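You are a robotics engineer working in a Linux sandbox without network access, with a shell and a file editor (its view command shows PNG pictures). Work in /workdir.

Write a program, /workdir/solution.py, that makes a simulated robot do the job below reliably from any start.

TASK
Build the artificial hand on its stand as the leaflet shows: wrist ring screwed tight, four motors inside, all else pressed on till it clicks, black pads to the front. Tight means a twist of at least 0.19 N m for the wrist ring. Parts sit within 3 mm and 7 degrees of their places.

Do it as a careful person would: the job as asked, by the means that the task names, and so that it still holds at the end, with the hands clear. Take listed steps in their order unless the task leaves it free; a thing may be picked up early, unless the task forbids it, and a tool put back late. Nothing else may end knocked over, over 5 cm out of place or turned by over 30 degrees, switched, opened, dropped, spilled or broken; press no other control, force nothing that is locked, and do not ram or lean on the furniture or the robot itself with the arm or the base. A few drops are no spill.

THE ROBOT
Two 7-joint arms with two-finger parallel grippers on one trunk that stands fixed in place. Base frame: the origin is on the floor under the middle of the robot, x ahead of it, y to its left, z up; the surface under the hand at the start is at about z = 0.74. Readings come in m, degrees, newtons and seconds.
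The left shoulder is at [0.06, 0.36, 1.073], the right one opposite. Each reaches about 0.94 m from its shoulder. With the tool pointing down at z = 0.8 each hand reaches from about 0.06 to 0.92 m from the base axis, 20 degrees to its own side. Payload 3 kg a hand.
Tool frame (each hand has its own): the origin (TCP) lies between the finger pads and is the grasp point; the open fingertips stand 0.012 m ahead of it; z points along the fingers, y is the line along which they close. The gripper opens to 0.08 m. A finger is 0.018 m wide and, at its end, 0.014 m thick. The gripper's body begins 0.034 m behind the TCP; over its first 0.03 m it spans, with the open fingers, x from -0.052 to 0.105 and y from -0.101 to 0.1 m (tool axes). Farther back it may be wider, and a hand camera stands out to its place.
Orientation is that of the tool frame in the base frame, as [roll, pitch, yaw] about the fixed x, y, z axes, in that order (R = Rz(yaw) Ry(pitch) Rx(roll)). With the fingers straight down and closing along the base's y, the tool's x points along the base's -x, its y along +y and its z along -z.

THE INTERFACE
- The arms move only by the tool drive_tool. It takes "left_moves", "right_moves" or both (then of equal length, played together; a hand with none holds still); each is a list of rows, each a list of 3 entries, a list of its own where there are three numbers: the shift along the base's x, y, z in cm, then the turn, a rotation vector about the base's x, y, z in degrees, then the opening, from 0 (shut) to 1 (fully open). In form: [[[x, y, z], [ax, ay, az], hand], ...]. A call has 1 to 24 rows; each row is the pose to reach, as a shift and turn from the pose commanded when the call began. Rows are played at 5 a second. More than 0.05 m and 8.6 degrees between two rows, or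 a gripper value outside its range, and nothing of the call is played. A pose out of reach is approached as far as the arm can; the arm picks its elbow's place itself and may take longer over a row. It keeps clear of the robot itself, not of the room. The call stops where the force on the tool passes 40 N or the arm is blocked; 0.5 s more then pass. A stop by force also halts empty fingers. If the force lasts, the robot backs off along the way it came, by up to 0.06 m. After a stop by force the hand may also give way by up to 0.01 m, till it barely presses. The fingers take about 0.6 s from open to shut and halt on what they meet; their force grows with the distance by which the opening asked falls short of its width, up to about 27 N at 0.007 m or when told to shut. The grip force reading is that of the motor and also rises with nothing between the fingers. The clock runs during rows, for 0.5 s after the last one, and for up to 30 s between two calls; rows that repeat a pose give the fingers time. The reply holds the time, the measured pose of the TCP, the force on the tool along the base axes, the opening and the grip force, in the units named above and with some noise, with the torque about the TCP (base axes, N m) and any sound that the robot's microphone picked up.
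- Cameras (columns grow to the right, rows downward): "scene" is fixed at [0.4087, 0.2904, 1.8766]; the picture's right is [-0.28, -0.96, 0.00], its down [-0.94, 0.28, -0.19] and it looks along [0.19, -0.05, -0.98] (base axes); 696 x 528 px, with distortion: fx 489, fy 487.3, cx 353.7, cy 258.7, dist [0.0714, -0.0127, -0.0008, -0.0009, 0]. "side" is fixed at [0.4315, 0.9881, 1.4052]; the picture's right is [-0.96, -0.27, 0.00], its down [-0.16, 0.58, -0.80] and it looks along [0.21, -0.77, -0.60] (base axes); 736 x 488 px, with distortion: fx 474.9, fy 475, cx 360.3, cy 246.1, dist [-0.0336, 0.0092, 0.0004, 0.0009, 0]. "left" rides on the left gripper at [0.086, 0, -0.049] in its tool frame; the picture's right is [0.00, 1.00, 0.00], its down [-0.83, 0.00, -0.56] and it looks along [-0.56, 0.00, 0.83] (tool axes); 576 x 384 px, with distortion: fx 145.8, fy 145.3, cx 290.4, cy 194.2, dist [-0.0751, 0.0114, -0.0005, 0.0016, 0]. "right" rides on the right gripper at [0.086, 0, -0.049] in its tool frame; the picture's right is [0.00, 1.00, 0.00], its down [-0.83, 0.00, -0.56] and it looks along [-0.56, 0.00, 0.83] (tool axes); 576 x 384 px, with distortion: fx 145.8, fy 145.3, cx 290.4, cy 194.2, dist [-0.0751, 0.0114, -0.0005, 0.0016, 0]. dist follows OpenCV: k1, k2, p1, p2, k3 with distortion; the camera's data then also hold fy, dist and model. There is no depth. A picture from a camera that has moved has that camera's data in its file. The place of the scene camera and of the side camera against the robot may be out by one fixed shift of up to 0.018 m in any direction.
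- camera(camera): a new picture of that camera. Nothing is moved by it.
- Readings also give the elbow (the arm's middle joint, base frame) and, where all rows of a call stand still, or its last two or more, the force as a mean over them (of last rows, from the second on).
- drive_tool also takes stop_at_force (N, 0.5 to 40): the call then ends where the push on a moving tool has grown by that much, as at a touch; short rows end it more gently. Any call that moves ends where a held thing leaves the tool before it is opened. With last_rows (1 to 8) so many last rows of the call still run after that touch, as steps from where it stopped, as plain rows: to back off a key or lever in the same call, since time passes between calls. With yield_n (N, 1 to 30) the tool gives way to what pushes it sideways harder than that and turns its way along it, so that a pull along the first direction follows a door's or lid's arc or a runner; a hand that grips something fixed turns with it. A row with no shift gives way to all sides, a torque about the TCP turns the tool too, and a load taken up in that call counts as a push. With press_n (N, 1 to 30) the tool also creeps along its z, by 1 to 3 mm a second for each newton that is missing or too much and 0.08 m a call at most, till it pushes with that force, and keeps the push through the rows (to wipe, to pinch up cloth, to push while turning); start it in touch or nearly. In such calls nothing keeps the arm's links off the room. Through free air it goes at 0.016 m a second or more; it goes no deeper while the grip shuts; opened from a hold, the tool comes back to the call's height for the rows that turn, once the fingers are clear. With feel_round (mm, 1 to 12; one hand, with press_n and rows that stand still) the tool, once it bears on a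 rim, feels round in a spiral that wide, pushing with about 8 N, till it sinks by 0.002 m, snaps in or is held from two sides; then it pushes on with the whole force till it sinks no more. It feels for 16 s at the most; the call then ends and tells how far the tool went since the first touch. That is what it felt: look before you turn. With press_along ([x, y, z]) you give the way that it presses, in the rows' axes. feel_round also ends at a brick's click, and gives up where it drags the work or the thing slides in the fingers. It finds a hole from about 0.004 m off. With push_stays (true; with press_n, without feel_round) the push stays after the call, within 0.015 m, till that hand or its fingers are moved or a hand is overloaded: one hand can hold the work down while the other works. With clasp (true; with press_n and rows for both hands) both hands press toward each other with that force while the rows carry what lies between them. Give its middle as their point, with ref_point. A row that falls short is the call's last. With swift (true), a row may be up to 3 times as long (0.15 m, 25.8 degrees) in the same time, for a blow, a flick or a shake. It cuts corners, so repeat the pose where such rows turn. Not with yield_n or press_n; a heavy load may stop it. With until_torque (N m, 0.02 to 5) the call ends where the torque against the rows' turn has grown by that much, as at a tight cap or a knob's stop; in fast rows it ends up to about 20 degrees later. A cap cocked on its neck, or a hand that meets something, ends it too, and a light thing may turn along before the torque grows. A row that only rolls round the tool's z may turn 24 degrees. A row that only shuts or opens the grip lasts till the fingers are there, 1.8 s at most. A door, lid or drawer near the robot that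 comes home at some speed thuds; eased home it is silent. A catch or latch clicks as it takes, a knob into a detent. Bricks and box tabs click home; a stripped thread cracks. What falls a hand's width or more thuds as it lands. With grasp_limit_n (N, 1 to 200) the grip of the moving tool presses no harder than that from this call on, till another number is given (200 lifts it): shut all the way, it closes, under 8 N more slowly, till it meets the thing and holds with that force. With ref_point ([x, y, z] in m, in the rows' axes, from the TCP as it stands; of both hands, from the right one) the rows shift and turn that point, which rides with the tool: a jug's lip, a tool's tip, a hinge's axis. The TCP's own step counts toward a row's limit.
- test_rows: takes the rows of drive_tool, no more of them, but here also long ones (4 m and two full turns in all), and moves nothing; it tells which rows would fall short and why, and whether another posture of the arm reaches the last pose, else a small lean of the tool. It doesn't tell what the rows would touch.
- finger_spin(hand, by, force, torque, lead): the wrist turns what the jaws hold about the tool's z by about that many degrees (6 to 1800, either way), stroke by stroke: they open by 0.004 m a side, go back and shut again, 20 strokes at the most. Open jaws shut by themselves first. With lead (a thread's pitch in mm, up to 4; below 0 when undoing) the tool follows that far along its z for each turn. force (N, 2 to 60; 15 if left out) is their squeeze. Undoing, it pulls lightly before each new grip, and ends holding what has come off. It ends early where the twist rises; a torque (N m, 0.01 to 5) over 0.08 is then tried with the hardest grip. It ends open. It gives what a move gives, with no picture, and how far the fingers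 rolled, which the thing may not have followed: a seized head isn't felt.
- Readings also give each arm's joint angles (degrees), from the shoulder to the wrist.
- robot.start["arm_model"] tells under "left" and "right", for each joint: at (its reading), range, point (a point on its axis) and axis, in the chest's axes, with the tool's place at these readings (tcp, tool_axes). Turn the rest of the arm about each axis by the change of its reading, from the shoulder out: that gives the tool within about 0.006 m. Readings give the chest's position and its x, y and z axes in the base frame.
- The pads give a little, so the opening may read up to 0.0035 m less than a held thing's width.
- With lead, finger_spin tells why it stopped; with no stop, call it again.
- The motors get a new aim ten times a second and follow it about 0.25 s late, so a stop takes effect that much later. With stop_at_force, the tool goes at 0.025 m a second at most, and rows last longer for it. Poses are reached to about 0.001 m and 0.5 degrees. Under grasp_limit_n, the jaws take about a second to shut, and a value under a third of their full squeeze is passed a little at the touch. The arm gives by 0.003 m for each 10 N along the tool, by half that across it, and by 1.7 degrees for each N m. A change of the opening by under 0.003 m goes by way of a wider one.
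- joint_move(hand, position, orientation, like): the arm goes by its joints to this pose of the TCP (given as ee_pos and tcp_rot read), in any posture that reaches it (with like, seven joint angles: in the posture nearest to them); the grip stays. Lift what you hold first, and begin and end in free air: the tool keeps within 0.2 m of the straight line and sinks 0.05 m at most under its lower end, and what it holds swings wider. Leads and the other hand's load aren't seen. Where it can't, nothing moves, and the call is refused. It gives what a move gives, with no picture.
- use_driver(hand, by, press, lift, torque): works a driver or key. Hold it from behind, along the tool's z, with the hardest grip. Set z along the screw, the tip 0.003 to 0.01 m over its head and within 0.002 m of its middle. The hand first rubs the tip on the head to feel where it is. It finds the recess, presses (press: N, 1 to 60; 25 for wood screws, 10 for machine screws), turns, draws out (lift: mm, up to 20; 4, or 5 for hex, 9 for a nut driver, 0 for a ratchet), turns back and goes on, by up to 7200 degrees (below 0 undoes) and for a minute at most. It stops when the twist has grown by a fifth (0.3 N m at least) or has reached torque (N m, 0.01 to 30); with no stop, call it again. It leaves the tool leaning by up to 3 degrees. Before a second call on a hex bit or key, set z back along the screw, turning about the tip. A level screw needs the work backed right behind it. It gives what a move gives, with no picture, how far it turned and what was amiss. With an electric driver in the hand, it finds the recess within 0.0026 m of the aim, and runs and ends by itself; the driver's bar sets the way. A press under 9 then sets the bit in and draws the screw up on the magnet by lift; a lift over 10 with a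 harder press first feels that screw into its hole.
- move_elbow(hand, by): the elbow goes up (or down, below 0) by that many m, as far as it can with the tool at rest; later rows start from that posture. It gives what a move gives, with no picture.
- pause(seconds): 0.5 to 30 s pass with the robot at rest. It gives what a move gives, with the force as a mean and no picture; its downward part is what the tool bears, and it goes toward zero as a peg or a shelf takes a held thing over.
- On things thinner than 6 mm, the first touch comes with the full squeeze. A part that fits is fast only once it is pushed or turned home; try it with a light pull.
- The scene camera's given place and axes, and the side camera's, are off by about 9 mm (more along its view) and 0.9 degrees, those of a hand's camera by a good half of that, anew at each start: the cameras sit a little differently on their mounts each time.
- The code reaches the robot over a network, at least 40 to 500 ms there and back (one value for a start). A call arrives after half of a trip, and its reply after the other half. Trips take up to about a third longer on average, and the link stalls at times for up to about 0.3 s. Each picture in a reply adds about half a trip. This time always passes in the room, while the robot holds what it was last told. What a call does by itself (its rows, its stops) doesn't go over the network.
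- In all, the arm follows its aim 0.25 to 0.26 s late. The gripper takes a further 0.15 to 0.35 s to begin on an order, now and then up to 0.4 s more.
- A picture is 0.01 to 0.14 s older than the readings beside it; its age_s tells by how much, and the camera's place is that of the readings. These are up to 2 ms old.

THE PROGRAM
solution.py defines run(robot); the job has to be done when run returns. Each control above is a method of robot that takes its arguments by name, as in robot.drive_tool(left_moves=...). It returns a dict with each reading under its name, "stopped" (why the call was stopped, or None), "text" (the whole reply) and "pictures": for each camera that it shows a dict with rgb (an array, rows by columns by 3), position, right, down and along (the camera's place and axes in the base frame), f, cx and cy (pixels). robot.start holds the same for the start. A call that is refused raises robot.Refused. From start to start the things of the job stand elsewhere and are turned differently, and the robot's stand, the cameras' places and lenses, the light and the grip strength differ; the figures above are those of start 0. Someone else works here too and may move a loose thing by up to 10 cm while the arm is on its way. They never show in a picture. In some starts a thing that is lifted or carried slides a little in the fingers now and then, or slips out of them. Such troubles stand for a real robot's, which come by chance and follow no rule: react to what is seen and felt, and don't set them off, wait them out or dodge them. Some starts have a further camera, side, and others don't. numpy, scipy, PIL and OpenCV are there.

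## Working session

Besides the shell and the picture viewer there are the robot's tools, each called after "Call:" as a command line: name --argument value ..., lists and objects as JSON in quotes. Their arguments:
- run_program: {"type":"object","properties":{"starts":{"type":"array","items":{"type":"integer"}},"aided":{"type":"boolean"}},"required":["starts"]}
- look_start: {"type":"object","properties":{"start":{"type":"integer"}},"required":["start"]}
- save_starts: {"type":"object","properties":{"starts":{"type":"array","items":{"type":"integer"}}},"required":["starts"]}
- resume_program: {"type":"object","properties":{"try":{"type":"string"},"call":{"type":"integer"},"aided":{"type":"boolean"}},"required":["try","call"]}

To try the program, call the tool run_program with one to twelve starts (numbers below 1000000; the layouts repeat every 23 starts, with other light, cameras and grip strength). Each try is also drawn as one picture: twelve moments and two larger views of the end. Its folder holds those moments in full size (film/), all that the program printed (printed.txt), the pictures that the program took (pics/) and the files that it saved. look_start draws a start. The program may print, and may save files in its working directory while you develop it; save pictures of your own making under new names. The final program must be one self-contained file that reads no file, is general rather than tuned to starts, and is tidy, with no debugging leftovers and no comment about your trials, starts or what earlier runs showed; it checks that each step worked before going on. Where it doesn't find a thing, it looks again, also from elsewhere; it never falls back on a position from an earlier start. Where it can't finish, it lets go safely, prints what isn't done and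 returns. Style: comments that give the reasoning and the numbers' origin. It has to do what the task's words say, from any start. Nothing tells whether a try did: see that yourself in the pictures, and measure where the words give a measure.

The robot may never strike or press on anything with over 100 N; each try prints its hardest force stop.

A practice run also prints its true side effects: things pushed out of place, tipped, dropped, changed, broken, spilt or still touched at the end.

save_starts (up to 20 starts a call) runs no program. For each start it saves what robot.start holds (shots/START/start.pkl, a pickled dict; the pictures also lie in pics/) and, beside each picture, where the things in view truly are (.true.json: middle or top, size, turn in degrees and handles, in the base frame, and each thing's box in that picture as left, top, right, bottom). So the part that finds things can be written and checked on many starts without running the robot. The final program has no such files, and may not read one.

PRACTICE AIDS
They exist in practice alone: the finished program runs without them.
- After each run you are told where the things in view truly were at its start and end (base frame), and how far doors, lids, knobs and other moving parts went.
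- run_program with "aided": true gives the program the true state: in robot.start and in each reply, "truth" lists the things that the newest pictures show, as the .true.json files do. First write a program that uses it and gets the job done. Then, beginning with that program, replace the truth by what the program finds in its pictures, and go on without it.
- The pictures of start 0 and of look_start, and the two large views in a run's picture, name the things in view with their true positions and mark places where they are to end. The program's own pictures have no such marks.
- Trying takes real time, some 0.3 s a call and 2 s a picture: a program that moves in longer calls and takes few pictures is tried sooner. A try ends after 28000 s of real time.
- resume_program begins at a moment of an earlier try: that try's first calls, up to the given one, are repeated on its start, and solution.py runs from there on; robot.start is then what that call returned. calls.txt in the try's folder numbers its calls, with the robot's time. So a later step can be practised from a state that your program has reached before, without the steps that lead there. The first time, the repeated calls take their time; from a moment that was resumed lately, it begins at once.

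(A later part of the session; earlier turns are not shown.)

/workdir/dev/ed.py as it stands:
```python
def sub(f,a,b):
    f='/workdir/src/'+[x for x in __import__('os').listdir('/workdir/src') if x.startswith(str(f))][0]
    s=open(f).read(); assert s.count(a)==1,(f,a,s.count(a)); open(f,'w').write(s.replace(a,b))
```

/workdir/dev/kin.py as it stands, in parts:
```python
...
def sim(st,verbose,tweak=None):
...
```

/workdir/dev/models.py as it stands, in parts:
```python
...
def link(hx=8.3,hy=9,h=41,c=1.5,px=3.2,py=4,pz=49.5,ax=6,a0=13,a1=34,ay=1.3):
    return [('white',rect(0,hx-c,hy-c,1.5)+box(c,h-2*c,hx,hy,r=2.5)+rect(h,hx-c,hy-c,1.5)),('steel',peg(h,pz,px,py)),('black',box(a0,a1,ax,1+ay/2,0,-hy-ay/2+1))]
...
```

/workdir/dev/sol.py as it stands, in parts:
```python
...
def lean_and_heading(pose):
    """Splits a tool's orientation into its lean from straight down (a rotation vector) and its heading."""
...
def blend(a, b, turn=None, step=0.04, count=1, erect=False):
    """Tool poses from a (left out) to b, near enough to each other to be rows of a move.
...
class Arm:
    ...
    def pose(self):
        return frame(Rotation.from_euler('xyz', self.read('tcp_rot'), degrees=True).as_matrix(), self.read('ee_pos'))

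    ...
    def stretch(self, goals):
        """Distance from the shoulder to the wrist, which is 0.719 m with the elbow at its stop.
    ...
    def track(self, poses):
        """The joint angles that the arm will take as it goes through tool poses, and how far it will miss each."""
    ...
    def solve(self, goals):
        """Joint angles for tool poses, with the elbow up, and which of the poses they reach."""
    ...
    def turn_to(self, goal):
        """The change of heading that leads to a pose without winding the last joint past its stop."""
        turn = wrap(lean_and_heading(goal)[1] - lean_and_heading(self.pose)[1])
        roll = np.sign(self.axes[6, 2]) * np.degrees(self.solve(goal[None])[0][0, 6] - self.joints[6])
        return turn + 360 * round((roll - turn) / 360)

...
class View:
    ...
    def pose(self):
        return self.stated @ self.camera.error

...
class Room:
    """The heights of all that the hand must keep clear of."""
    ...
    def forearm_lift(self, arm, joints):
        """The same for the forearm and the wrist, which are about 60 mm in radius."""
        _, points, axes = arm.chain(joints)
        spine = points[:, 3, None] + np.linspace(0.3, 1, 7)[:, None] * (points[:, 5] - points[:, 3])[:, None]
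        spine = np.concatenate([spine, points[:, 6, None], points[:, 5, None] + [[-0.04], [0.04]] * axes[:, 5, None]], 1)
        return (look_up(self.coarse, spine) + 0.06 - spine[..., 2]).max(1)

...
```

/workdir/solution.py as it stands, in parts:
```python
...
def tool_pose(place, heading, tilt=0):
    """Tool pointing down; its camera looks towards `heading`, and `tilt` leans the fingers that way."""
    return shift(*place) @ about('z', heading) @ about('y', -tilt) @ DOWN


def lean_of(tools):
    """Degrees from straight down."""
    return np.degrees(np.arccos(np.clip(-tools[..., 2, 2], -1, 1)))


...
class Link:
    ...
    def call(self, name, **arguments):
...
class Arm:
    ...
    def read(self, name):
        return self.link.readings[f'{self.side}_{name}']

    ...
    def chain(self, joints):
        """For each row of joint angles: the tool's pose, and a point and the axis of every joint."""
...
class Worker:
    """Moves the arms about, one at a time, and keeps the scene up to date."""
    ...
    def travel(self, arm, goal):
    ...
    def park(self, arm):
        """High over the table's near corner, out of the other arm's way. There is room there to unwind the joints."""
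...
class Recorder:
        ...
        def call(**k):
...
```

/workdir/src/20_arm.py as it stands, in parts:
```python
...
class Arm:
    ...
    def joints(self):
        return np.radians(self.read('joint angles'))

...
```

```bash
cd /workdir; cat src/50_finding.py; cat dev/build.py dev/dropper.py dev/rec.py
```

```text
# ------------------------------------------------------------------------------------------
# Finding things by their colours
# ------------------------------------------------------------------------------------------

# Mean and spread of (lightness, warmth, greenness), all counted from the table's colour in the same
# camera, which takes out the light and the colour cast. The spreads are two to three standard deviations.
COLOURS = {
    'table': ((0, 0.01, 0), (0.7, 0.11, 0.08)),
    'wood': ((0, 0.87, 0.03), (0.8, 0.22, 0.08)),
    'white': ((0.3, 0.39, -0.02), (0.7, 0.16, 0.1)),
    'steel': ((0.2, 0.4, -0.02), (0.85, 0.17, 0.1)),
    'dark': ((-0.6, 0.26, -0.03), (0.65, 0.12, 0.1)),
    'black': ((-1.25, 0.34, -0.03), (0.85, 0.35, 0.2)),
    'mirror': ((-0.5, 0.3, 0), (0.9, 0.7, 0.2)),
    'blue': ((-0.5, -1.15, 0.02), (1.2, 0.75, 0.25)),
    'yellow': ((-0.2, 1.45, 0.38), (1.0, 0.75, 0.25)),
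    'gold': ((-0.3, 1.6, 0.33), (1.0, 0.85, 0.25)),
    'orange': ((-0.2, 1.6, -0.02), (1.0, 0.6, 0.15)),
    'any': ((0, 0, 0), (99, 99, 99))}
SIGHT = 0.36  # beyond this a finger link is under 8 pixels wide

ORIGIN = np.array([0.2, -0.8])  # the maps cover what the arms can reach, and a margin
EXTENT = np.array([1.0, 1.8])
CELL = 2 * MM
FLAT = np.full(np.rint(EXTENT / CELL).astype(int), TABLE, np.float32)  # heights of a bare table


def colour_features(rgb):
    red, green, blue = np.moveaxis(np.log(rgb.astype(np.float32) + 8), -1, 0)
    return np.stack([(red + green + blue) / 3, red - blue, green - (red + blue) / 2], -1)


def grid(cell, height):
    x, y = (np.arange(cell / 2, size, cell) + start for start, size in zip(ORIGIN, EXTENT))
    return np.stack(np.meshgrid(x, y, [height], indexing='ij'), -1)[:, :, 0]


def look_up(chart, points):
    """The values of a map under points; beyond the map, those of its border."""
    scale = np.float32(chart.shape[0] / EXTENT[0])
    i, j = (np.clip(((points[..., k] - np.float32(ORIGIN[k])) * scale).astype(np.int32), 0, chart.shape[k] - 1) for k in (0, 1))
    return chart[i, j]


def room_around(mask):
    """For each cell of a map, the distance to the nearest one outside the mask."""
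    return cv2.distanceTransform(mask.astype(np.uint8), cv2.DIST_L2, 5) * (EXTENT[0] / mask.shape[0])


def learn_table_colour(camera, views):
    """The bare table fills most of what lies right under the camera over the work area."""
    cells = grid(5 * CELL, TABLE).reshape(-1, 3)
    cells = cells[(cells[:, 0] > 0.55) & (cells[:, 0] < 0.88)]
    colours = []
    for view in views:
        index, span, seen = view.locate(cells)
        colours.append(colour_features(view.rgb.reshape(-1, 3)[index[seen & (span < 0.28)]]))
    colours = np.vstack(colours)
    camera.table_colour = np.median(colours[colours[:, 1] < np.percentile(colours[:, 1], 70)], 0)


class Evidence:
    """One picture sorted by colour, with how well each pixel is accounted for so far (0 to 1)."""

    def __init__(self, view):
        self.view = view
        features = colour_features(cv2.GaussianBlur(view.rgb.astype(np.float32), (3, 3), 0.6))
        features = (features - view.camera.table_colour).reshape(-1, 3).T.astype(np.float32)
        self.fits = np.empty((len(COLOURS), features.shape[1]), np.float16)
        for k, (mean, spread) in enumerate(COLOURS.values()):
            self.fits[k] = np.exp(-0.5 * sum(((f - m) / s) ** 2 for f, m, s in zip(features, mean, spread)) ** 2)
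        mirror = list(COLOURS).index('mirror')  # a motor's can also takes on the colours around it
        self.fits[mirror] = np.maximum(self.fits[mirror], np.maximum(self.fit('table'), self.fit('wood')))
        self.depth = view.camera.hand_depth(view.width).ravel().copy()
        self.background = self.known = None

    def fit(self, material):
        return self.fits[list(COLOURS).index(material)]

    def set_background(self, beyond):
        """Table and racks account for their own colours; what lies beyond the table top may have any."""
        pose = self.view.pose.astype(np.float32)
        rays = self.view.camera.rays.reshape(-1, 3) @ pose[:3, :3].T
        ground = pose[:3, 3] + rays * ((TABLE - pose[2, 3]) / np.minimum(rays[:, 2:], -1e-3))
        self.background = np.maximum(np.maximum(self.fit('table'), self.fit('wood')),
                                     np.where(look_up(beyond, ground), 0.8, 0.35)).astype(np.float32)
        self.known = self.background.copy()

    def account_for(self, thing):
        camera = inverse(thing.pose) @ self.view.pose
        middle = carry(inverse(camera), thing.shape.middle[None])[0]
        rays, span = self.view.camera.rays.reshape(-1, 3), np.linalg.norm(middle)
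        cone = np.sqrt(1 - (thing.shape.radius / span) ** 2) if span > thing.shape.radius else -1
        near = np.flatnonzero(rays @ unit(middle).astype(np.float32) > cone)
        if len(near):
            piece, depth = thing.shape.cast(camera[:3, 3], rays[near] @ camera[:3, :3].T)
            front = depth < self.depth[near]
            near, colour = near[front], colour_numbers(thing.shape.materials[:-1])[piece[front]]
            self.depth[near] = depth[front]
            self.known[near] = np.maximum(self.fits[colour, near], self.background[near])

    def gain(self, kind, poses, thinning=1, afresh=False):
        """For each pose of a part: the pixels that it accounts for better than before, and all that it covers."""
        points, normals, materials = (column[::thinning] for column in kind.skin)
        poses, eye = poses.astype(np.float32), self.view.pose[:3, 3].astype(np.float32)
        points = carry(poses, points.astype(np.float32))
        index, span, seen = self.view.locate(points, self.depth)
        facing = ((eye - points) * (normals.astype(np.float32) @ np.swapaxes(poses[:, :3, :3], 1, 2))).sum(-1)
        counted = (materials != 'any') & ~(afresh & (materials == 'black'))  # a glossy pad can pass for bare table
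        area = seen * counted * np.maximum(facing, 0) / (span * (span ** 2 + 0.1 ** 2))
        area *= thinning * (kind.spacing * self.view.camera.matrix[0, 0]) ** 2
        better = self.fits[colour_numbers(materials), index] - (self.background if afresh else self.known)[index]
        return np.array([(area * better).sum(1), area @ np.where(materials == 'mirror', 0.2, 1)])


def colour_numbers(materials):
    return np.array([list(COLOURS).index(material) for material in materials])


def chart_bare_table(evidence):
    """Maps of the cells in which some picture shows the bare table, and of those that any picture shows."""
    cells = grid(CELL, TABLE)
    bare, shown = np.zeros((2,) + cells.shape[:2])
    for item in evidence:
        window = np.ix_(*(np.abs(line - at) < SIGHT for line, at in zip((cells[:, 0, 0], cells[0, :, 1]), item.view.pose[:2, 3])))
        index, span, seen = item.view.locate(cells[window], item.depth)
        weight = (seen & (span < 1.3 * SIGHT)) / span ** 2
        bare[window] += weight * (item.fit('table')[index] > 0.5)
        shown[window] += weight
    return bare > 0.2 * shown + 1e-6, shown > 0


def nearest(evidence, point, count):
    """The pictures that show a point from nearest by."""
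    ranked = []
    for k, item in enumerate(evidence):
        _, span, seen = item.view.locate(point + 12 * MM * np.r_[np.eye(3), -np.eye(3)])
        if seen.sum() >= 2 and span.mean() < SIGHT + 0.06:
            ranked.append((span.mean() / np.sqrt(seen.mean()), k))
    return [evidence[k] for _, k in sorted(ranked)[:count]]


def likely_spots(evidence, kind, area, count):
    """Where the pictures agree that something of a part's colour is, of which nothing is known yet."""
    cell, best = 2 * CELL, 0
    inside = look_up(area, grid(cell, TABLE))
    for height in (8, 18, 30, 42):
        points = grid(cell, TABLE + height * MM)[inside]
        total, weights = np.zeros((2, len(points)))
        for item in evidence:
            near = np.flatnonzero(np.abs(points[:, 1] - item.view.pose[1, 3]) < SIGHT)
            index, span, seen = item.view.locate(points[near], item.depth)
            weight = (seen & (span < SIGHT + 0.06)) / (span ** 2 + 0.1 ** 2)
            fit = item.fit(kind.colour)[index]
            if 'black' in kind.shape.materials:
                fit = np.maximum(fit, 0.6 * item.fit('black')[index])
            total[near] += weight * (fit - item.known[index])
            weights[near] += weight
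        chart = np.zeros(inside.shape)
        chart[inside] = np.maximum(total / (weights + 20), 0)  # 20 is the weight of one picture from 0.2 m
        best = np.maximum(best, ndimage.gaussian_filter(chart, kind.shape.radius / 6 / cell))
    peaks = (best == ndimage.maximum_filter(best, 2 * int(kind.shape.radius / 2 / cell) + 1)) & (best > 0.04)
    return grid(cell, TABLE)[peaks][np.argsort(-best[peaks])[:count]]


SUPPORTS = (0, 11 * MM)  # the table; a rack or the stand's plate


def best_poses(evidence, kind, spot):
    """Tries a part near a spot in all its resting poses and headings, from coarse to fine steps.

    Gives the best pose, and the best in another way of resting if that comes close.
    """
    def poses_of(trials):
        x, y, heading, support, rest = trials.T
        return frame(place=np.c_[x, y, TABLE + support]) @ about('z', heading) @ kind.rests[rest.astype(int)]

    def ranked(trials, thinning):
        poses = poses_of(trials)
        gains = sum(item.gain(kind, poses, thinning)[0] for item in evidence)
        return trials[np.argsort(-gains)], -np.sort(-gains)

    def refined(trials):
        for level, kept in ((2, 5), (4, 2), (8, 1)):
            around = np.array(list(itertools.product(*[(-1, 0, 1)] * 3, [0], [0]))) * [step, step, turn, 0, 0] / level
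            trials, gains = ranked((trials[:kept, None] + around).reshape(-1, 5), 2 if level == 2 else 1)
        return gains[0], poses_of(trials[:1])[0]

    step, turn = kind.shape.radius / 4, 30
    steps = step * np.array([(i, j) for i in range(-2, 3) for j in range(-2, 3) if i * i + j * j <= 5])
    rests = range(len(kind.rests) - (kind.name == 'wrist ring'))  # no picture tells whether it is upside down
    trials = np.array([(*(spot[:2] + aside), heading, support, rest) for aside in steps for heading in range(0, 360, turn)
                       for support in SUPPORTS for rest in rests])
    trials, gains = ranked(ranked(trials, 8)[0][:300], 2)
    if gains[0] <= 0:
        return []
    ways = list(dict.fromkeys(map(tuple, trials[:, 3:])))
    ways = ways[:3] + [way for way in ways[3:] if way[1] == 0]  # standing upright is always tried
    results = sorted((refined(trials[(trials[:, 3:] == way).all(1)]) for way in ways), key=lambda result: -result[0])
    return [pose for gain, pose in results[:2] if gain > 0.85 * results[0][0]]


def lay_flat(kind, pose):
    """The pose tipped onto the nearest face on which the part can rest, and by how many degrees."""
    downs = (kind.twins[:, None, :3, :3] @ -kind.rests[None, :, 2, :3, None]).reshape(-1, 3) @ pose[:3, :3].T
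    down = downs[downs[:, 2].argmin()]
    angle = np.arccos(np.clip(-down[2], -1, 1))
    middle = carry(pose, kind.shape.middle[None])[0]
    return moved_about(pose, middle, np.r_[0, 0, 0, angle * unit(np.cross(down, [0, 0, -1]))]), np.degrees(angle)


def settle(thing, others):
    """Fits a thing to its pictures. Unless it clearly leans, it rests on a face, which pins its tilt and height.

    Returns the share of its outline that the pictures bear out, less a fifth if it leans.
    """
    free, free_support = fit_outline(thing.shape, thing.pose, thing.views, others, spread=(6, 6, 3, 4, 4, 15))
    thing.pose, lean = lay_flat(thing.kind, free)
    on_table = thing.foot < TABLE + 1.1 * MM
    thing.pose = raised(thing.pose, (TABLE - thing.foot) * on_table)
    thing.pose, support = fit_outline(thing.shape, thing.pose, thing.views, others, reaches=(2, 1.5),
                                      spread=(3, 3, 0 if on_table else 3, 0, 0, 10))
    if lean > 4 and support < 0.8 * free_support:
        thing.pose, support = free, 0.8 * free_support
    return support


def refit(item, kind, poses, others, **options):
    """Fits a part to one picture from several first guesses, of which the first is the likeliest.

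    Edges and colours count alike. Returns the best pose, and the share of its outline that is borne out.
    """
    poses, supports = map(np.array, zip(*(fit_outline(kind.shape, pose, [item.view], others, **options) for pose in poses)))
    gains, areas = item.gain(kind, poses)
    best = (supports + gains / (areas.max() + 20) + 0.08 * (np.arange(len(poses)) == 0)).argmax()
    return poses[best], supports[best]


SURE = 0.23  # the merit of a guess that needs no second look


class Guess(Thing):
    """A thing as some pictures suggest it."""

    def __init__(self, kind, pose, evidence, others):
        super().__init__(kind, pose, [item.view for item in evidence])
        self.evidence, self.challenged = evidence, False
        self.support = settle(self, others)

    def merit(self):
        """Joins what speaks for it: the edges along its outline, and the pixels that it accounts for.

        Real parts come to 0.2 and more. A white part on the steel plate has only its edges.
        """
        gain, area = np.array([item.gain(self.kind, self.pose[None])[:, 0] for item in self.evidence]).T
        if self.support < 0.27 or (gain / (area + 40)).min() < -0.3:
            return 0
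        return self.support * (gain.sum() / (area.sum() + 20) + 0.3) * (1 if self.upright else 0.93)

    def rivals(self, kinds, others):
        """What it could be mistaken for: a part of the same size, turned by quarters or end for end."""
        for kind, flip, turn in itertools.product(kinds, (0, 180), range(0, 360, 90)):
            same = kind is self.kind and flip == turn == 0
            if not same and kind.holds and kind.twins is not ANY_TURN and abs(kind.shape.radius / self.shape.radius - 1) < 0.3:
                pose = self.pose @ shift(*self.shape.middle) @ about('x', flip) @ about('z', turn) @ shift(*-kind.shape.middle)
                pose, lean = lay_flat(kind, pose)
                if lean < 20:
                    yield Guess(kind, raised(pose, self.foot - Thing(kind, pose).foot), self.evidence, others)


def find_things(evidence, wanted, known, area):
    """Finds up to `wanted[kind]` more things of each of some kinds that have the same colour.

    Each spot is tried as every kind. The best guess is taken once it has stood up to its rivals,
    and then hides what lies behind it from the other guesses.
    """
    found, kinds = [], list(wanted)

    def lacking(kind):
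        return wanted[kind] - sum(thing.kind is kind for thing in found)

    for turn in range(3):
        spots = list(likely_spots(evidence, kinds[0], area, sum(map(lacking, kinds)) + 3))
        if turn == 2:  # on the stand's plate, colour may tell too little
            plate = about('z', np.arange(0, 360, 30)) @ offset(40, 0, 0)
            spots = [spot for thing in known if thing.kind.name == 'stand' and kinds[0].colour == 'white'
                     for spot in (thing.pose @ plate)[:, :3, 3]]
        guesses = []
        for spot in spots:
            near = nearest(evidence, spot + [0, 0, 0.025], 7)
            guesses += [Guess(kind, pose, near, known + found) for kind in filter(lacking, kinds) if near
                        for pose in best_poses(near, kind, spot)]
        while True:
            guesses = [guess for guess in guesses if guess.merit() > 0.12
                       and not any(overlap(guess, thing) and not displaces(guess, thing) for thing in known + found)]
            best = max((guess for guess in guesses if lacking(guess.kind)), key=Guess.merit, default=None)
            if best is None:
                break
            if not best.challenged:
                rivals = list(best.rivals(kinds, known + found))
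                for guess in rivals + [best]:
                    guess.challenged = True
                guesses += rivals
                continue
            guesses.remove(best)
            merit = best.merit()
            if merit > 0.19:
                unlike = [(guess.merit(), guess.kind) for guess in guesses if overlap(guess, best) and (
                    guess.kind is not best.kind or angle_between(guess.pose, best.pose @ best.kind.twins).min() > 20)]
                # If it looks more like a kind of which all are known, one of those may be the mistake.
                for thing in known + found:
                    thing.doubtful |= any(kind is thing.kind is not best.kind and other > 1.1 * merit for other, kind in unlike)
                found.append(Thing(best.kind, best.pose, best.views))
                found[-1].doubtful = merit < max([SURE] + [1.15 * other for other, _ in unlike])
                for item in evidence:
                    item.account_for(best)
        if not any(map(lacking, kinds)):
            break
    return found


def overlap(a, b):
    points = carry(inverse(b.pose) @ a.pose, np.vstack([a.kind.skin[0], a.shape.middle]))
    return (b.shape.depth_inside(points) > 3 * MM).any()


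def displaces(a, b):
    """Whether a is a large part that has fallen where b stood, and must have pushed it away."""
    return b.loose and a.kind.name in ('palm', 'knuckle bar') and a.shape.radius > 1.4 * b.shape.radius and overlap(a, b)
import glob,sys
parts=sorted(glob.glob('/workdir/src/[0-9]*.py'))
src='\n\n'.join(open(p).read() for p in parts)
open('/workdir/dev/sol.py','w').write(src)
if len(sys.argv)>1:
    if sys.argv[1]!='final': src+='\n\n'+open('/workdir/dev/rec.py').read()+'\n\n'+(open(sys.argv[1]).read() if sys.argv[1]!='rec' else '')+'\nrun=recorded(run)\n'
    open('/workdir/solution.py','w').write(src)
# dev only: lets go of parts in mid-carry, to exercise the recovery
_D={'rng':None,'row':None,'seen':{}}
_P={'palm':0.85,'knuckle bar':0.6,'wrist ring':0.4,'battery':0.5,'thumb link':0.5,'thumb tip':0.5,'motor':0.25,'finger link':0.25,'fingertip':0.25}
_follow=Worker.follow
def _dropping(s,arm,goal,settle):
    if _D['rng'] is None: _D['rng']=np.random.default_rng(int(s.link.robot.start['pictures']['left']['rgb'].sum()))
    m=s.move; rng=_D['rng']
    if m and id(m.thing) not in _D['seen'] and (m.thing.kind.name,s.done) not in _D['seen']:
        _D['seen'][m.thing.kind.name,s.done]=1
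        if rng.random()<_P[m.thing.kind.name]:
            poses=s.planner.airspace().route(arm,goal,carry(m.held,m.thing.shape.wire(5*MM)))
            i=int(rng.integers(0,len(poses)+1)); poses=np.concatenate([poses]+[poses[-1:]]*6)[:i+6]
            if len(poses)>22: arm.play(poses[:-22]); poses=poses[-22:]; i=16
            rows=arm.rows(poses)
            for r in rows[max(i-1,0):i+3]: r[2]=min((m.width+0.014)/WIDEST,1)
            s.link.call('drive_tool',**{arm.side+'_moves':rows}); arm.stay()
            tr('DROP',m.thing.kind.name,'at',poses[i][:3,3].round(3),[(t['centre'],t['yaw'],t['tilt']) for t in sorted(_S['truth'],key=lambda t:np.linalg.norm(t['centre']-poses[i][:3,3])) if _TN.get(t['name'],t['name'])==m.thing.kind.name and t['centre'][2]<0.8][:1])
            return s.check()
    _follow(s,arm,goal,settle)
Worker.follow=_dropping
import pickle, time as _time, traceback as _tb
_T=open('trace.txt','w'); _S={'n':0,'r':None,'truth':[]}
def tr(*a):
    print('%4d %6.1f'%(_S['n'],(_S['r'] or {}).get('time',0)),*a,file=_T,flush=True)
def _slim(r):
    r=dict(r)
    if r.get('pictures'): r['pictures']={k:{**p,'rgb':cv2.imencode('.png',p['rgb'])[1]} for k,p in r['pictures'].items()}
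    return r
class Recorder:
    def __init__(s,robot):
        s.r=robot; s.start=robot.start; s.Refused=robot.Refused; s.f=open('log.pkl','wb')
        pickle.dump(('start',{},robot.start),s.f)
    def __getattr__(s,name):
        def call(**k):
            r=getattr(s.r,name)(**k); _S['n']+=1; pickle.dump((name,k,_slim(r)),s.f); s.f.flush()
            if 'left_ee_pos' in r: _S['r']=r
            if r.get('truth'): _S['truth']=r['truth']
            opts={a:b for a,b in k.items() if 'moves' not in a and a!='press_along'}
            opts={a:b for a,b in opts.items() if a not in('like','position','orientation')}
            if name!='camera' and (opts or r.get('stopped') or r.get('heard') or any('reach' in x for x in r)):
                h=k.get('hand') or ('left' if 'left_moves' in k else 'right')
                tr('      .',name[:5],opts,'pos',(np.array(r[h+'_ee_pos'])*1e3).round(1),'F',r[h+'_ft_force'],r.get(h+'_mean force',''),'w %.1f'%(r[h+'_width']*1e3),str(r.get('stopped'))[-60:],r.get('heard',''),[(x,r[x]) for x in r if 'reach' in x or 'went' in x or 'rolled' in x])
            return r
        return call
_TN={'finger motor':'motor','hand palm':'palm','thumb end':'thumb tip'}
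def _true(kind,pose):
    c=[t for t in _S['truth'] if _TN.get(t['name'],t['name'])==kind.name]
    if not c: return ''
    m=carry(pose,kind.shape.middle[None])[0]; t=min(c,key=lambda t:np.linalg.norm(m-t['centre']))
    return 'est-true %s yaw %.1f tilt %.1f/%s'%(((m-t['centre'])*1e3).round(1),wrap(np.degrees(np.arctan2(pose[1,0],pose[0,0]))-t['yaw']),np.degrees(np.arccos(pose[2,2].clip(-1,1))),t['tilt'])
def _vec(M): return np.round(np.r_[M[:3,3]*1e3,np.degrees(rotation_vector(M[:3,:3]))],1)
def _desc(m):
    f=lambda T:'%.0f/%.0f'%(lean_and_heading(T)[1],np.degrees(np.linalg.norm(lean_and_heading(T)[0])))
    if isinstance(m,Shove): return f"SHOVE {m.arm.side[0]} {m.thing.kind.name} {m.thing.middle.round(3)} z{np.degrees(np.arccos(m.thing.pose[2,2].clip(-1,1))):.0f} tool {f(m.start)} {m.start[:3,3].round(3)} -> {m.end[:3,3].round(3)} c{m.cost:.1f}"
    return f"{m.arm.side[0]} {m.thing.kind.name} {m.thing.middle.round(3)} z{np.degrees(np.arccos(m.thing.pose[2,2].clip(-1,1))):.0f} pick {f(m.pick)} o{(m.pick_opening-m.width)*1e3:.0f} put {f(m.put)} o{(m.put_opening-m.width)*1e3:.0f} tcp{(inverse(m.held)[:3,3]*1e3).round()} w{m.width*1e3:.0f} c{m.cost:.1f}{' SKEW'+str(m.skew) if any(m.skew) else ''} -> {m.goal[:3,3].round(3)}"
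def _wrap(cls,name,after=None,before=None):
    f=getattr(cls,name)
    def g(s,*a,**k):
        b=before(s,*a) if before else None
        try: r=f(s,*a,**k)
        except Trouble as t: tr('   !!',name,t); raise
        if after:
            try: after(s,r,b,*a)
            except Exception: tr(_tb.format_exc())
        return r
    setattr(cls,name,g)
def _state(s,tag):
    sc=s.scene; pickle.dump(dict(tag=tag,n=_S['n'],err=[c.error for c in s.cameras.values()],col=[c.table_colour for c in s.cameras.values()],things=[(t.kind.name,t.pose,t.built) for t in sc.things[1:]],leaf=(sc.things[0].shape.pieces[0]/MM,sc.things[0].pose),**({'maps':(sc.beyond,sc.top,sc.floor)} if tag=='stock' else {})),_ST); _ST.flush()
_ST=open('states.pkl','wb')
np.set_printoptions(suppress=True,linewidth=250)
_wrap(Job,'next_move',lambda s,r,b,*a:(tr('MOVE' if r[1] else 'STAGE',_desc(r[0])),_state(s,'move')))
_wrap(Worker,'take_stock',lambda s,r,b:(tr('stock',_vec(r.pose),'missing',[k.name for k in s.scene.missing()]),_state(s,'stock')))
_wrap(Builder,'confirm',lambda s,r,b,t,v:tr('   confirm moved',_vec(inverse(b)@t.pose),_true(t.kind,t.pose)),lambda s,t,v:t.pose)
_wrap(Builder,'pick',lambda s,r,b,m:tr('   picked w %.1f'%(m.arm.width*1e3)))
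_wrap(Builder,'regard_held',lambda s,r,b:tr('   held moved',_vec(inverse(b)@s.move.held),_true(s.move.thing.kind,s.move.arm.pose@s.move.held),'| plan',_true(s.move.thing.kind,s.move.arm.pose@b)),lambda s:s.move.held)
_wrap(Builder,'lower_onto',lambda s,r,b,st:tr('   touch - home',((s.move.arm.pose-r)[:3,3]*1e3).round(1),'home',(r[:3,3]*1e3).round(1)))
_wrap(Builder,'let_go',lambda s,r,b,*a:tr('   let go',_true(b.thing.kind,b.goal)),lambda s,*a:s.move)
_wrap(Scene,'drop_moved',lambda s,r,b,*a:r and tr('   moved:',[(t.kind.name,t.middle.round(3)) for t in r]))
_wrap(Scene,'search',lambda s,r,b,*a:tr('   search found',[(t.kind.name,t.middle.round(3).tolist(),'?'*int(t.doubtful)) for t in s.things if t not in b][:4],'missing',[k.name for k in s.missing()]),lambda s,*a:list(s.things))
for _n in('press_on','screw_on','set_down','put_aside','shove'): _wrap(Builder,_n)
_wrap(Builder,'ring_gap',lambda s,r,b:tr('   ring gap %.1f'%(r*1e3)))
_wrap(Worker,'park',lambda s,r,b,a:tr('   parked',a.side,b,np.degrees(a.joints).round()),lambda s,a:np.degrees(a.joints).round())
_wrap(Worker,'travel')
import resource
def recorded(f):
    def g(robot):
        t=_time.time(); c=_time.process_time()
        try: f(Recorder(robot))
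        except Exception: print(_tb.format_exc())
        print('real s',round(_time.time()-t),'cpu',round(_time.process_time()-c),'robot s',_S['r']['time'],'calls',_S['n'],'MB',resource.getrusage(resource.RUSAGE_SELF).ru_maxrss//1024)
    return g
```

```bash
cd /workdir/dev; python - <<'E'
from ed import sub
sub(20,'''    """Whether the hand is bent back past the forearm's line, after which the wrist's joints soon run out."""
    return (joints[..., 5] < 0) | (np.abs(joints[..., 4]) > np.radians(125))''','''    """Whether the forearm has rolled over, with the hand bent the other way; then the wrist's joints soon run out."""
    return np.abs(joints[..., 4]) > np.radians(np.where(joints[..., 5] < 0, 90, 125))''')
E
python build.py; export OMP_NUM_THREADS=1; (python kin.py 2 21 > k1.log 2>&1 &) ; python kin.py 1 6 11 > k2.log 2>&1; sleep 5; cat k1.log k2.log
```

```text
fingertip: the left arm has no way there
fingertip: the left arm has no way there
fingertip: the left arm has no way there
fingertip: the left arm has no way there
fingertip: the left arm has no way there
fingertip: the left arm has no way there
fingertip: the left arm has no way there
fingertip: the left arm has no way there
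fingertip: the left arm has no way there
fingertip: the left arm has no way there
fingertip: the left arm has no way there
fingertip: the left arm has no way there
 j.run(); j.finish()
         ~~~~~^^
  File "/workdir/dev/sol.py", line 2186, in run
    self.carry_out(step)
    ~~~~~~~~~~~~~~^^^^^^
  File "/workdir/dev/sol.py", line 2220, in carry_out
    raise Trouble(f'the {step.kind.name} could not be fitted')
sol.Trouble: the fingertip could not be fitted

21 done 16 stagings 3 worst 46.8 robot s 443 calls 209 cpu 38 top 1.02 jm 0
    l wrist ring [0.67 0.22] z0 pick -24/0 o12 put -60/0 o12 tcp[-0. -0. 16.] w44 c1.2
    l palm [0.55 0.1 ] z0 pick 142/0 o12 put -90/0 o12 tcp[ 0.  9. 45.] w54 c1.4
    l motor [0.77 0.59] z0 pick -25/0 o12 put -60/0 o12 tcp[-0. -0. 36.] w12 c2.6
    l motor [0.8 0.5] z0 pick -38/0 o12 put -75/0 o12 tcp[-0. -0. 36.] w12 c2.6
    l motor [0.77 0.32] z0 pick -53/0 o12 put -75/0 o12 tcp[-0. -0. 36.] w12 c2.6
    l motor [0.79 0.54] z0 pick -38/0 o12 put -75/0 o12 tcp[-0. -0. 36.] w12 c2.6
    l knuckle bar [0.68 0.08] z0 pick 54/0 o12 put 90/0 o12 tcp[ 0. -1. 16.] w32 c2.0
    l battery [ 0.55 -0.04] z0 pick -79/5 o12 put 0/5 o12 tcp[-0. -4. 47.] w32 c1.5
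    l thumb link [0.74 0.26] z0 pick -69/28 o35 put 166/28 o35 tcp[12.  1. 35.] w18 c4.9 -> [0.63 0.14] z0
    l thumb link [0.63 0.13] z0 pick -105/20 o12 put -90/20 o12 tcp[ 8. -1. 28.] w22 c1.5
    r thumb tip [ 0.75 -0.16] z0 pick 38/21 o17 put 91/21 o17 tcp[ 1. -2. 24.] w22 c2.1
    l finger link [0.64 0.63] z0 pick 1/0 o12 put 0/0 o12 tcp[ 0.  0. 27.] w18 c0.9
    l finger link [0.81 0.35] z0 pick -37/5 o12 put -90/5 o8 tcp[-0. -1. 27.] w20 c2.7
    l finger link [0.77 0.38] z0 pick 26/5 o12 put -90/5 o8 tcp[-0. -1. 27.] w20 c2.8
    l finger link [0.57 0.45] z0 pick -23/10 o12 put 90/10 o8 tcp[-0. -1. 27.] w20 c3.3
    l fingertip [ 0.76 -0.11] z0 pick 172/22 o20 put -88/22 o20 tcp[-0. -2. 25.] w19 c1.8
    r fingertip [ 0.8 -0.1] z0 pick 26/13 o20 put 106/13 o20 tcp[-0. -2. 25.] w19 c4.3 -> [0.73 0.01] z0
    l fingertip [0.73 0.01] z0 pick -75/9 o20 put -90/9 o16 tcp[ 0. -2. 25.] w19 c3.3
    r fingertip [ 0.81 -0.03] z0 pick 93/13 o20 put 61/13 o20 tcp[-0. -2. 25.] w19 c4.5 -> [0.77 0.01] z0
    l fingertip [0.77 0.01] z0 pick -120/9 o20 put -90/9 o16 tcp[ 0. -2. 25.] w19 c3.3
    l fingertip [0.77 0.01] z0 pick -120/9 o20 put -90/9 o16 tcp[ 0. -2. 25.] w19 c6.8
    l fingertip [0.77 0.01] z0 pick -120/9 o20 put -90/9 o16 tcp[ 0. -2. 25.] w19 c10.8
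    l fingertip [0.77 0.01] z0 pick -120/9 o20 put -90/9 o16 tcp[ 0. -2. 25.] w19 c14.8
    l fingertip [0.77 0.01] z0 pick -120/9 o20 put -90/9 o16 tcp[ 0. -2. 25.] w19 c18.8
    l fingertip [0.77 0.01] z0 pick -120/9 o20 put -90/9 o16 tcp[ 0. -2. 25.] w19 c22.8
    l fingertip [0.77 0.01] z0 pick -120/9 o20 put -90/9 o16 tcp[ 0. -2. 25.] w19 c26.8
    l fingertip [0.77 0.01] z0 pick -120/9 o20 put -90/9 o16 tcp[ 0. -2. 25.] w19 c30.8
    l fingertip [0.77 0.01] z0 pick -120/9 o20 put -90/9 o16 tcp[ 0. -2. 25.] w19 c34.8
    l fingertip [0.77 0.01] z0 pick -120/9 o20 put -90/9 o16 tcp[ 0. -2. 25.] w19 c38.8
    l fingertip [0.77 0.01] z0 pick -120/9 o20 put -90/9 o16 tcp[ 0. -2. 25.] w19 c42.8
    l fingertip [0.77 0.01] z0 pick -120/9 o20 put -90/9 o16 tcp[ 0. -2. 25.] w19 c46.8
6 done 18 stagings 7 worst 7.2 robot s 595 calls 281 cpu 44 top 1.02 jm 1
    l palm [0.91 0.19] z0 pick -71/40 o12 put -75/40 o12 tcp[-29.  -1.  65.] w34 c9.9 -> [0.6  0.14] z0
    l thumb link [0.77 0.09] z0 pick -12/5 o12 put -60/5 o12 tcp[ 8. -1. 39.] w22 c8.1 -> [0.83 0.23] z0
    r battery [ 0.74 -0.23] z0 pick -12/0 o12 put 45/0 o12 tcp[-0.  0. 35.] w13 c7.7 -> [0.67 0.05] z0
    r finger link [0.62 0.27] z90 pick 70/30 o12 put -165/60 o12 tcp[10. -1. 33.] w20 c9.4 -> [0.71 0.23] z0
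    r fingertip [ 0.73 -0.15] z0 pick -36/0 o12 put 60/0 o12 tcp[-0. -2. 24.] w18 c3.9 -> [0.71 0.01] z0
    r fingertip [ 0.83 -0.26] z0 pick 86/5 o12 put 165/5 o12 tcp[-0. -2. 24.] w18 c4.1 -> [0.73 0.01] z0
    l fingertip [ 0.8  -0.07] z90 pick -175/50 o13 put -63/41 o20 tcp[-10.  -4.  36.] w19 c12.5 -> [0.69 0.07] z0
11 done 18 stagings 2 worst 6.2 robot s 429 calls 209 cpu 19 top 1.02 jm 0 
      ! l l knuckle bar [ 0.8 -0.1] z0 pick -71/30 o12 put -90/30 o12  miss 0 flip 0 fore 34 [ 10.  84.  39.  45. -22.  37. -46.] 
      ! l l knuckle bar [ 0.8 -0.1] z0 pick -71/30 o12 put -90/30 o12  miss 0 flip 0 fore 30 [  9.  80.  39.  50. -22.  37. -45.]
    l fingertip [0.81 0.07] z0 pick -87/10 o20 put -75/10 o20 tcp[-0. -2. 25.] w19 c4.1 -> [ 0.73 -0.01] z0
    r fingertip [ 0.78 -0.21] z0 pick 125/0 o12 put 60/0 o12 tcp[-0. -2. 24.] w18 c3.9 -> [0.67 0.07] z0
```

```bash
cd /workdir/dev; cat > t.py <<'E'
from kin import *
import sol
orig=Room.route
def r(s,arm,goal,load=None):
    try: return orig(s,arm,goal,load)
    except Trouble:
        pickle.dump((s.maps[0],arm.link.readings,goal,load,arm.side,arm.opening),open('fail.pkl','wb'))
        print('start',arm.pose[:3,3],lean_and_heading(arm.pose),np.degrees(arm.joints).round(),'goal',goal[:3,3],lean_and_heading(goal),'turn',arm.turn_to(goal),np.degrees(arm.solve(goal[None])[0]).round(),arm.stretch(goal))
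        P=blend(arm.pose,goal,arm.turn_to(goal)); J,m=arm.track(P)
        for j,mm,l in zip(J,m,s.forearm_lift(arm,J)): print(np.degrees(j).round(),round(mm*1e3),round(l*1e3))
        sys.exit()
Room.route=r
sim(21,0)
E
OMP_NUM_THREADS=1 python t.py
```

```text
start [0.58 0.52 1.06] (array([-0.    ,  0.3491, -0.    ]), np.float64(8.253944463654541e-15)) [-40.  13.  27. 102. -10.  86. -10.] goal [0.7706 0.0096 0.8076] (array([-0.0785, -0.136 ,  0.    ]), np.float64(-120.00000000000001)) turn -120.00000000000003 [[ 26.  60.   0.  66.   1.  45. -94.]] 0.6770002642623651
[-39.  13.  29. 104.  -9.  82. -14.] 1 -319
[-38.  14.  30. 106.  -9.  79. -18.] 1 -305
[-37.  16.  32. 107.  -9.  75. -22.] 1 -291
[-35.  17.  34. 107.  -9.  72. -26.] 1 -277
[-34.  20.  36. 108. -10.  69. -29.] 1 -263
[-32.  22.  37. 107. -12.  65. -32.] 1 -248
[-30.  25.  38. 106. -14.  62. -36.] 1 -234
[-28.  29.  39. 105. -17.  60. -39.] 1 -240
[-25.  32.  39. 103. -20.  57. -42.] 1 -214
[-23.  36.  40. 101. -23.  55. -45.] 1 -62
[-20.  40.  40.  98. -26.  54. -48.] 1 43
[-16.  44.  39.  94. -29.  52. -52.] 2 60
[-13.  48.  39.  90. -33.  51. -56.] 2 75
[ -9.  52.  39.  85. -36.  51. -60.] 2 90
[ -5.  57.  38.  80. -38.  51. -65.] 0 102
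[ -1.  62.  38.  73. -41.  51. -70.] 0 36
[  3.  67.  37.  64. -43.  52. -76.] 0 41
```

```bash
cd /workdir/dev; cat > elbowtest.py <<'E'
def run(robot):
    w=Worker(robot); L,R=w.arms
    def pj(tag,a): print(tag,'t %.1f'%w.link.readings['time'],np.degrees(a.joints).round(),a.read('elbow'),a.pose[:3,3].round(4),np.round(lean_and_heading(a.pose)[1],1),np.round(lean_of(a.pose),1),w.link.readings.get('stopped'))
    w.park(R); pj('R parked',R); w.park(L); pj('L parked',L)
    for goal in (tool_pose((0.77,0.01,1.0),-120,9),tool_pose((0.6,0.6,1.0),20,0),tool_pose((0.8,-0.1,1.0),-71,30),tool_pose((0.5,0.3,1.0),0,0)):
        w.travel(L,goal); pj('at',L); print('   solve',np.degrees(L.solve(goal[None])[0][0]).round(),L.chain(L.solve(goal[None])[0])[1][0,3].round(3))
        r=w.link.call('move_elbow',hand='left',by=0.15); pj('  elbow',L); print('   ',r['text'][:200])
    w.travel(L,tool_pose((0.8,-0.1,1.0),-71,30)); pj('at',L)
    w.park(L); pj('L parked',L)
    r=w.link.call('move_elbow',hand='left',by=0.15); pj('  elbow',L)
    w.link.call('move_elbow',hand='left',by=-0.08); pj('  elbow down',L)
    w.out.append(L); w.park(L); pj('L parked',L)
    g=L.pose
    r=w.link.call('joint_move',hand='left',like=np.degrees(L.solve(g[None])[0][0]).tolist(),position=g[:3,3].tolist(),orientation=Rotation.from_matrix(g[:3,:3]).as_euler('xyz',degrees=True).tolist()); pj('  jm',L); print(r['text'][:300])
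E
python build.py elbowtest.py; tail -5 ../solution.py
```

```text
    w.out.append(L); w.park(L); pj('L parked',L)
    g=L.pose
    r=w.link.call('joint_move',hand='left',like=np.degrees(L.solve(g[None])[0][0]).tolist(),position=g[:3,3].tolist(),orientation=Rotation.from_matrix(g[:3,:3]).as_euler('xyz',degrees=True).tolist()); pj('  jm',L); print(r['text'][:300])

run=recorded(run)
```

Call:
run_program --starts '[0]' --aided true

```text
start 0: the program ran to its end; ended at 54 s after 18 calls; force stops 0; side effects: none; picture: runs/029_start0/film.png
truly, at the start (base frame, m): finger motor middle [0.666, 0.646, 0.757], turned 47.0 degrees; finger motor middle [0.748, 0.421, 0.759], turned -95.0 degrees; finger motor middle [0.743, 0.375, 0.759], turned -95.0 degrees; finger motor middle [0.739, 0.33, 0.759], turned -95.0 degrees; wrist ring middle [0.591, 0.129, 0.75], turned 103.0 degrees; hand palm middle [0.725, 0.206, 0.777], turned -7.0 degrees; knuckle bar middle [0.875, 0.088, 0.758], turned 126.0 degrees; finger link middle [0.68, 0.325, 0.765], turned 144.0 degrees; fingertip middle [0.79, 0.016, 0.762], turned 99.0 degrees; finger link middle [0.554, 0.416, 0.765], turned 73.0 degrees; fingertip middle [0.821, -0.131, 0.762], turned 142.0 degrees; finger link middle [0.599, 0.53, 0.775], turned 177.0 degrees; fingertip middle [0.695, -0.333, 0.762], turned 138.0 degrees; finger link middle [0.559, 0.586, 0.765], turned -44.0 degrees; fingertip middle [0.923, -0.207, 0.762], turned -72.0 degrees; thumb link middle [0.842, 0.352, 0.762], turned -148.0 degrees
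truly, at the end (base frame, m): finger motor middle [0.666, 0.646, 0.757], turned 47.0 degrees; finger motor middle [0.748, 0.421, 0.759], turned -95.0 degrees; finger motor middle [0.743, 0.375, 0.759], turned -95.0 degrees; finger motor middle [0.739, 0.33, 0.759], turned -95.0 degrees; wrist ring middle [0.591, 0.129, 0.75], turned 103.0 degrees; hand palm middle [0.725, 0.206, 0.777], turned -7.0 degrees; knuckle bar middle [0.875, 0.088, 0.758], turned 126.0 degrees; finger link middle [0.68, 0.325, 0.765], turned 144.0 degrees; fingertip middle [0.79, 0.016, 0.762], turned 99.0 degrees; finger link middle [0.554, 0.416, 0.765], turned 73.0 degrees; fingertip middle [0.821, -0.131, 0.762], turned 142.0 degrees; finger link middle [0.599, 0.53, 0.775], turned 177.0 degrees; fingertip middle [0.695, -0.333, 0.762], turned 138.0 degrees; finger link middle [0.559, 0.586, 0.765], turned -44.0 degrees; fingertip middle [0.923, -0.207, 0.762], turned -72.0 degrees; thumb link middle [0.842, 0.352, 0.762], turned -148.0 degrees
. 114.   4.  54.  -7.] [0.1982, 0.4087, 1.365] [0.6012 0.6003 0.9991] 19.8 0.4 None
   solve [-24.  11.   0. 115.   0.  54.  -4.] [0.191 0.419 1.366]
  elbow t 20.1 [-12.  12. -12. 114.   4.  54.  -7.] [0.1982, 0.4087, 1.365] [0.6013 0.6003 0.9992] 19.8 0.4 None
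    time: 20.1
left_ee_pos: [0.6013, 0.6003, 0.9992]
left_tcp_rot: [-179.6, -0.1, -160.2]
left_ft_force: [0.1, 0.6, 0.5]
left_torque: [0.04, 0.01, 0.04]
left_width: 0.08
left_gripper_force: 0.1
left_joint
at t 26.5 [ 21.  63.  18.  40.   5.  56. -46.] [0.3454, 0.2225, 1.1459] [ 0.7998 -0.0999  0.9995] -70.8 30.3 None
   solve [ 28.  63.   0.  37.  23.  59. -51.] [0.341 0.208 1.142]
  elbow t 27.6 [ 21.  63.  18.  40.   5.  56. -46.] [0.3454, 0.2225, 1.1459] [ 0.7997 -0.0999  0.9995] -70.8 30.3 None
    time: 27.6
left_ee_pos: [0.7997, -0.0999, 0.9995]
left_tcp_rot: [-179.9, 30.3, 109.2]
left_ft_force: [1.1, 0.8, 0.3]
left_torque: [0.03, -0.02, 0.02]
left_width: 0.08
left_gripper_force: 0.1
left_join
at t 32.0 [  4. -12.   4. 144.   1.  48.   7.] [0.0743, 0.3527, 1.3999] [0.4991 0.2993 1.0002] 0.1 0.1 None
   solve [  8. -12.   0. 144.   0.  49.   8.] [0.074 0.358 1.399]
  elbow t 33.1 [  4. -12.   4. 144.   1.  48.   7.] [0.0743, 0.3527, 1.3999] [0.4993 0.2991 1.0002] 0.1 0.1 None
    time: 33.1
left_ee_pos: [0.4993, 0.2991, 1.0002]
left_tcp_rot: [180.0, 0.1, -179.9]
left_ft_force: [0.0, -0.3, 0.2]
left_torque: [0.01, -0.03, 0.04]
left_width: 0.08
left_gripper_force: 0.0
left_joint
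at t 37.5 [ 22.  63.  17.  39.   6.  56. -47.] [0.3454, 0.2195, 1.1457] [ 0.7995 -0.0999  0.9999] -71.1 30.0 None
L parked t 43.0 [ -9.  12.  -6. 102.  -4.  85. -15.] [0.203, 0.3916, 1.3643] [0.5809 0.5191 1.0602] -0.3 20.1 None
  elbow t 44.2 [ -9.  12.  -6. 102.  -4.  85. -15.] [0.2025, 0.3911, 1.3652] [0.5814 0.5192 1.0603] -0.2 20.0 None
  elbow down t 47.1 [ 50.  47. -86. 100.  34.  95. -44.] [0.2721, 0.2315, 1.2849] [0.5819 0.519  1.06  ] -0.3 20.0 None
L parked t 52.7 [-15.  12.  -1. 103.  -5.  85. -14.] [0.1998, 0.4001, 1.3651] [0.5795 0.5203 1.0597] 0.1 19.9 None
  jm t 53.7 [-15.  12.  -1. 103.  -5.  85. -14.] [0.1994, 0.3958, 1.3662] [0.5795 0.5202 1.0595] 0.1 19.9 None
time: 53.7
left_ee_pos: [0.5795, 0.5202, 1.0595]
left_tcp_rot: [180.0, -19.9, -179.9]
left_ft_force: [0.6, 0.2, 0.0]
left_torque: [-0.02, -0.04, 0.0]
left_width: 0.08
left_gripper_force: 0.1
left_joint angles: [-14.7, 11.6, -0.6, 102.7, -5.0, 85.0, -13.9]
left_elbow: [0.1994, 0.3958, 1.3662]
right_e
real s 32 cpu 1 robot s 53.7 calls 18 MB 139
```

```bash
cd /workdir; cat runs/029_start0/printed.txt | grep -v '^left_\|^right_' | head -30; cat runs/029_start0/trace.txt
```

```text
R parked t 2.8 [ -6.  12. -10. 102.  -3.  85. -15.] [0.2025, -0.3883, 1.3652] [ 0.5804 -0.5195  1.0602] 0.1 20.1 None
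L parked t 6.3 [ -7.  12.  -9. 102.  -4.  85. -15.] [0.2044, 0.3905, 1.3681] [0.5796 0.5198 1.062 ] -0.2 20.0 None
at t 11.5 [ 18.  61.  18.  35.  -7.  85. -93.] [0.3505, 0.2431, 1.1572] [0.7694 0.0097 0.9985] -119.7 8.9 None
   solve [ 24.  62.   0.  31.   9.  87. -97.] [0.351 0.231 1.148]
  elbow t 12.7 [ 18.  61.  18.  35.  -7.  85. -93.] [0.3505, 0.2431, 1.1572] [0.7694 0.0097 0.9986] -119.7 8.9 None
    time: 12.7
at t 18.9 [-12.  12. -12. 114.   4.  54.  -7.] [0.1982, 0.4087, 1.365] [0.6012 0.6003 0.9991] 19.8 0.4 None
   solve [-24.  11.   0. 115.   0.  54.  -4.] [0.191 0.419 1.366]
  elbow t 20.1 [-12.  12. -12. 114.   4.  54.  -7.] [0.1982, 0.4087, 1.365] [0.6013 0.6003 0.9992] 19.8 0.4 None
    time: 20.1
at t 26.5 [ 21.  63.  18.  40.   5.  56. -46.] [0.3454, 0.2225, 1.1459] [ 0.7998 -0.0999  0.9995] -70.8 30.3 None
   solve [ 28.  63.   0.  37.  23.  59. -51.] [0.341 0.208 1.142]
  elbow t 27.6 [ 21.  63.  18.  40.   5.  56. -46.] [0.3454, 0.2225, 1.1459] [ 0.7997 -0.0999  0.9995] -70.8 30.3 None
    time: 27.6
at t 32.0 [  4. -12.   4. 144.   1.  48.   7.] [0.0743, 0.3527, 1.3999] [0.4991 0.2993 1.0002] 0.1 0.1 None
   solve [  8. -12.   0. 144.   0.  49.   8.] [0.074 0.358 1.399]
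  elbow t 33.1 [  4. -12.   4. 144.   1.  48.   7.] [0.0743, 0.3527, 1.3999] [0.4993 0.2991 1.0002] 0.1 0.1 None
    time: 33.1
at t 37.5 [ 22.  63.  17.  39.   6.  56. -47.] [0.3454, 0.2195, 1.1457] [ 0.7995 -0.0999  0.9999] -71.1 30.0 None
L parked t 43.0 [ -9.  12.  -6. 102.  -4.  85. -15.] [0.203, 0.3916, 1.3643] [0.5809 0.5191 1.0602] -0.3 20.1 None
  elbow t 44.2 [ -9.  12.  -6. 102.  -4.  85. -15.] [0.2025, 0.3911, 1.3652] [0.5814 0.5192 1.0603] -0.2 20.0 None
  elbow down t 47.1 [ 50.  47. -86. 100.  34.  95. -44.] [0.2721, 0.2315, 1.2849] [0.5819 0.519  1.06  ] -0.3 20.0 None
L parked t 52.7 [-15.  12.  -1. 103.  -5.  85. -14.] [0.1998, 0.4001, 1.3651] [0.5795 0.5203 1.0597] 0.1 19.9 None
  jm t 53.7 [-15.  12.  -1. 103.  -5.  85. -14.] [0.1994, 0.3958, 1.3662] [0.5795 0.5202 1.0595] 0.1 19.9 None
time: 53.7
real s 32 cpu 1 robot s 53.7 calls 18 MB 139
   1    2.8    parked right [ 10.  -5.   5. 129.   1.  56.  15.] [ -6.  12. -10. 102.  -3.  85. -15.]
   2    6.3    parked left [  8. -20.   9. 142.   4.  58.  14.] [ -7.  12.  -9. 102.  -4.  85. -15.]
   4   12.7       . move_ {'hand': 'left', 'by': 0.15} pos [769.4   9.7 998.6] F [0.5, -0.3, 0.1]  w 80.0 None  [('left hand out of reach, approached as far as the arm can', 'row 1')]
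   6   20.1       . move_ {'hand': 'left', 'by': 0.15} pos [601.3 600.3 999.2] F [0.1, 0.6, 0.5]  w 80.0 None  [('left hand out of reach, approached as far as the arm can', 'row 1')]
   9   27.6       . move_ {'hand': 'left', 'by': 0.15} pos [799.7 -99.9 999.5] F [1.1, 0.8, 0.3]  w 80.0 None  [('left hand out of reach, approached as far as the arm can', 'row 1')]
  11   33.1       . move_ {'hand': 'left', 'by': 0.15} pos [ 499.3  299.1 1000.2] F [0.0, -0.3, 0.2]  w 80.0 None  [('left hand out of reach, approached as far as the arm can', 'row 1')]
  13   43.0    parked left [ 22.  63.  17.  39.   6.  56. -47.] [ -9.  12.  -6. 102.  -4.  85. -15.]
  14   44.2       . move_ {'hand': 'left', 'by': 0.15} pos [ 581.4  519.2 1060.3] F [-0.7, -0.9, -0.2]  w 80.0 None  [('left hand out of reach, approached as far as the arm can', 'row 1')]
  15   47.1       . move_ {'hand': 'left', 'by': -0.08} pos [ 581.9  519.  1060. ] F [-0.7, -0.4, -1.0]  w 80.0 None  []
  17   52.7       . joint {'hand': 'left'} pos [ 579.5  520.3 1059.7] F [0.1, 0.3, 0.9]  w 80.0 None  []
  17   52.7    parked left [ 50.  47. -86. 100.  34.  95. -44.] [-15.  12.  -1. 103.  -5.  85. -14.]
  18   53.7       . joint {'hand': 'left'} pos [ 579.5  520.2 1059.5] F [0.6, 0.2, 0.0]  w 80.0 None  []
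```

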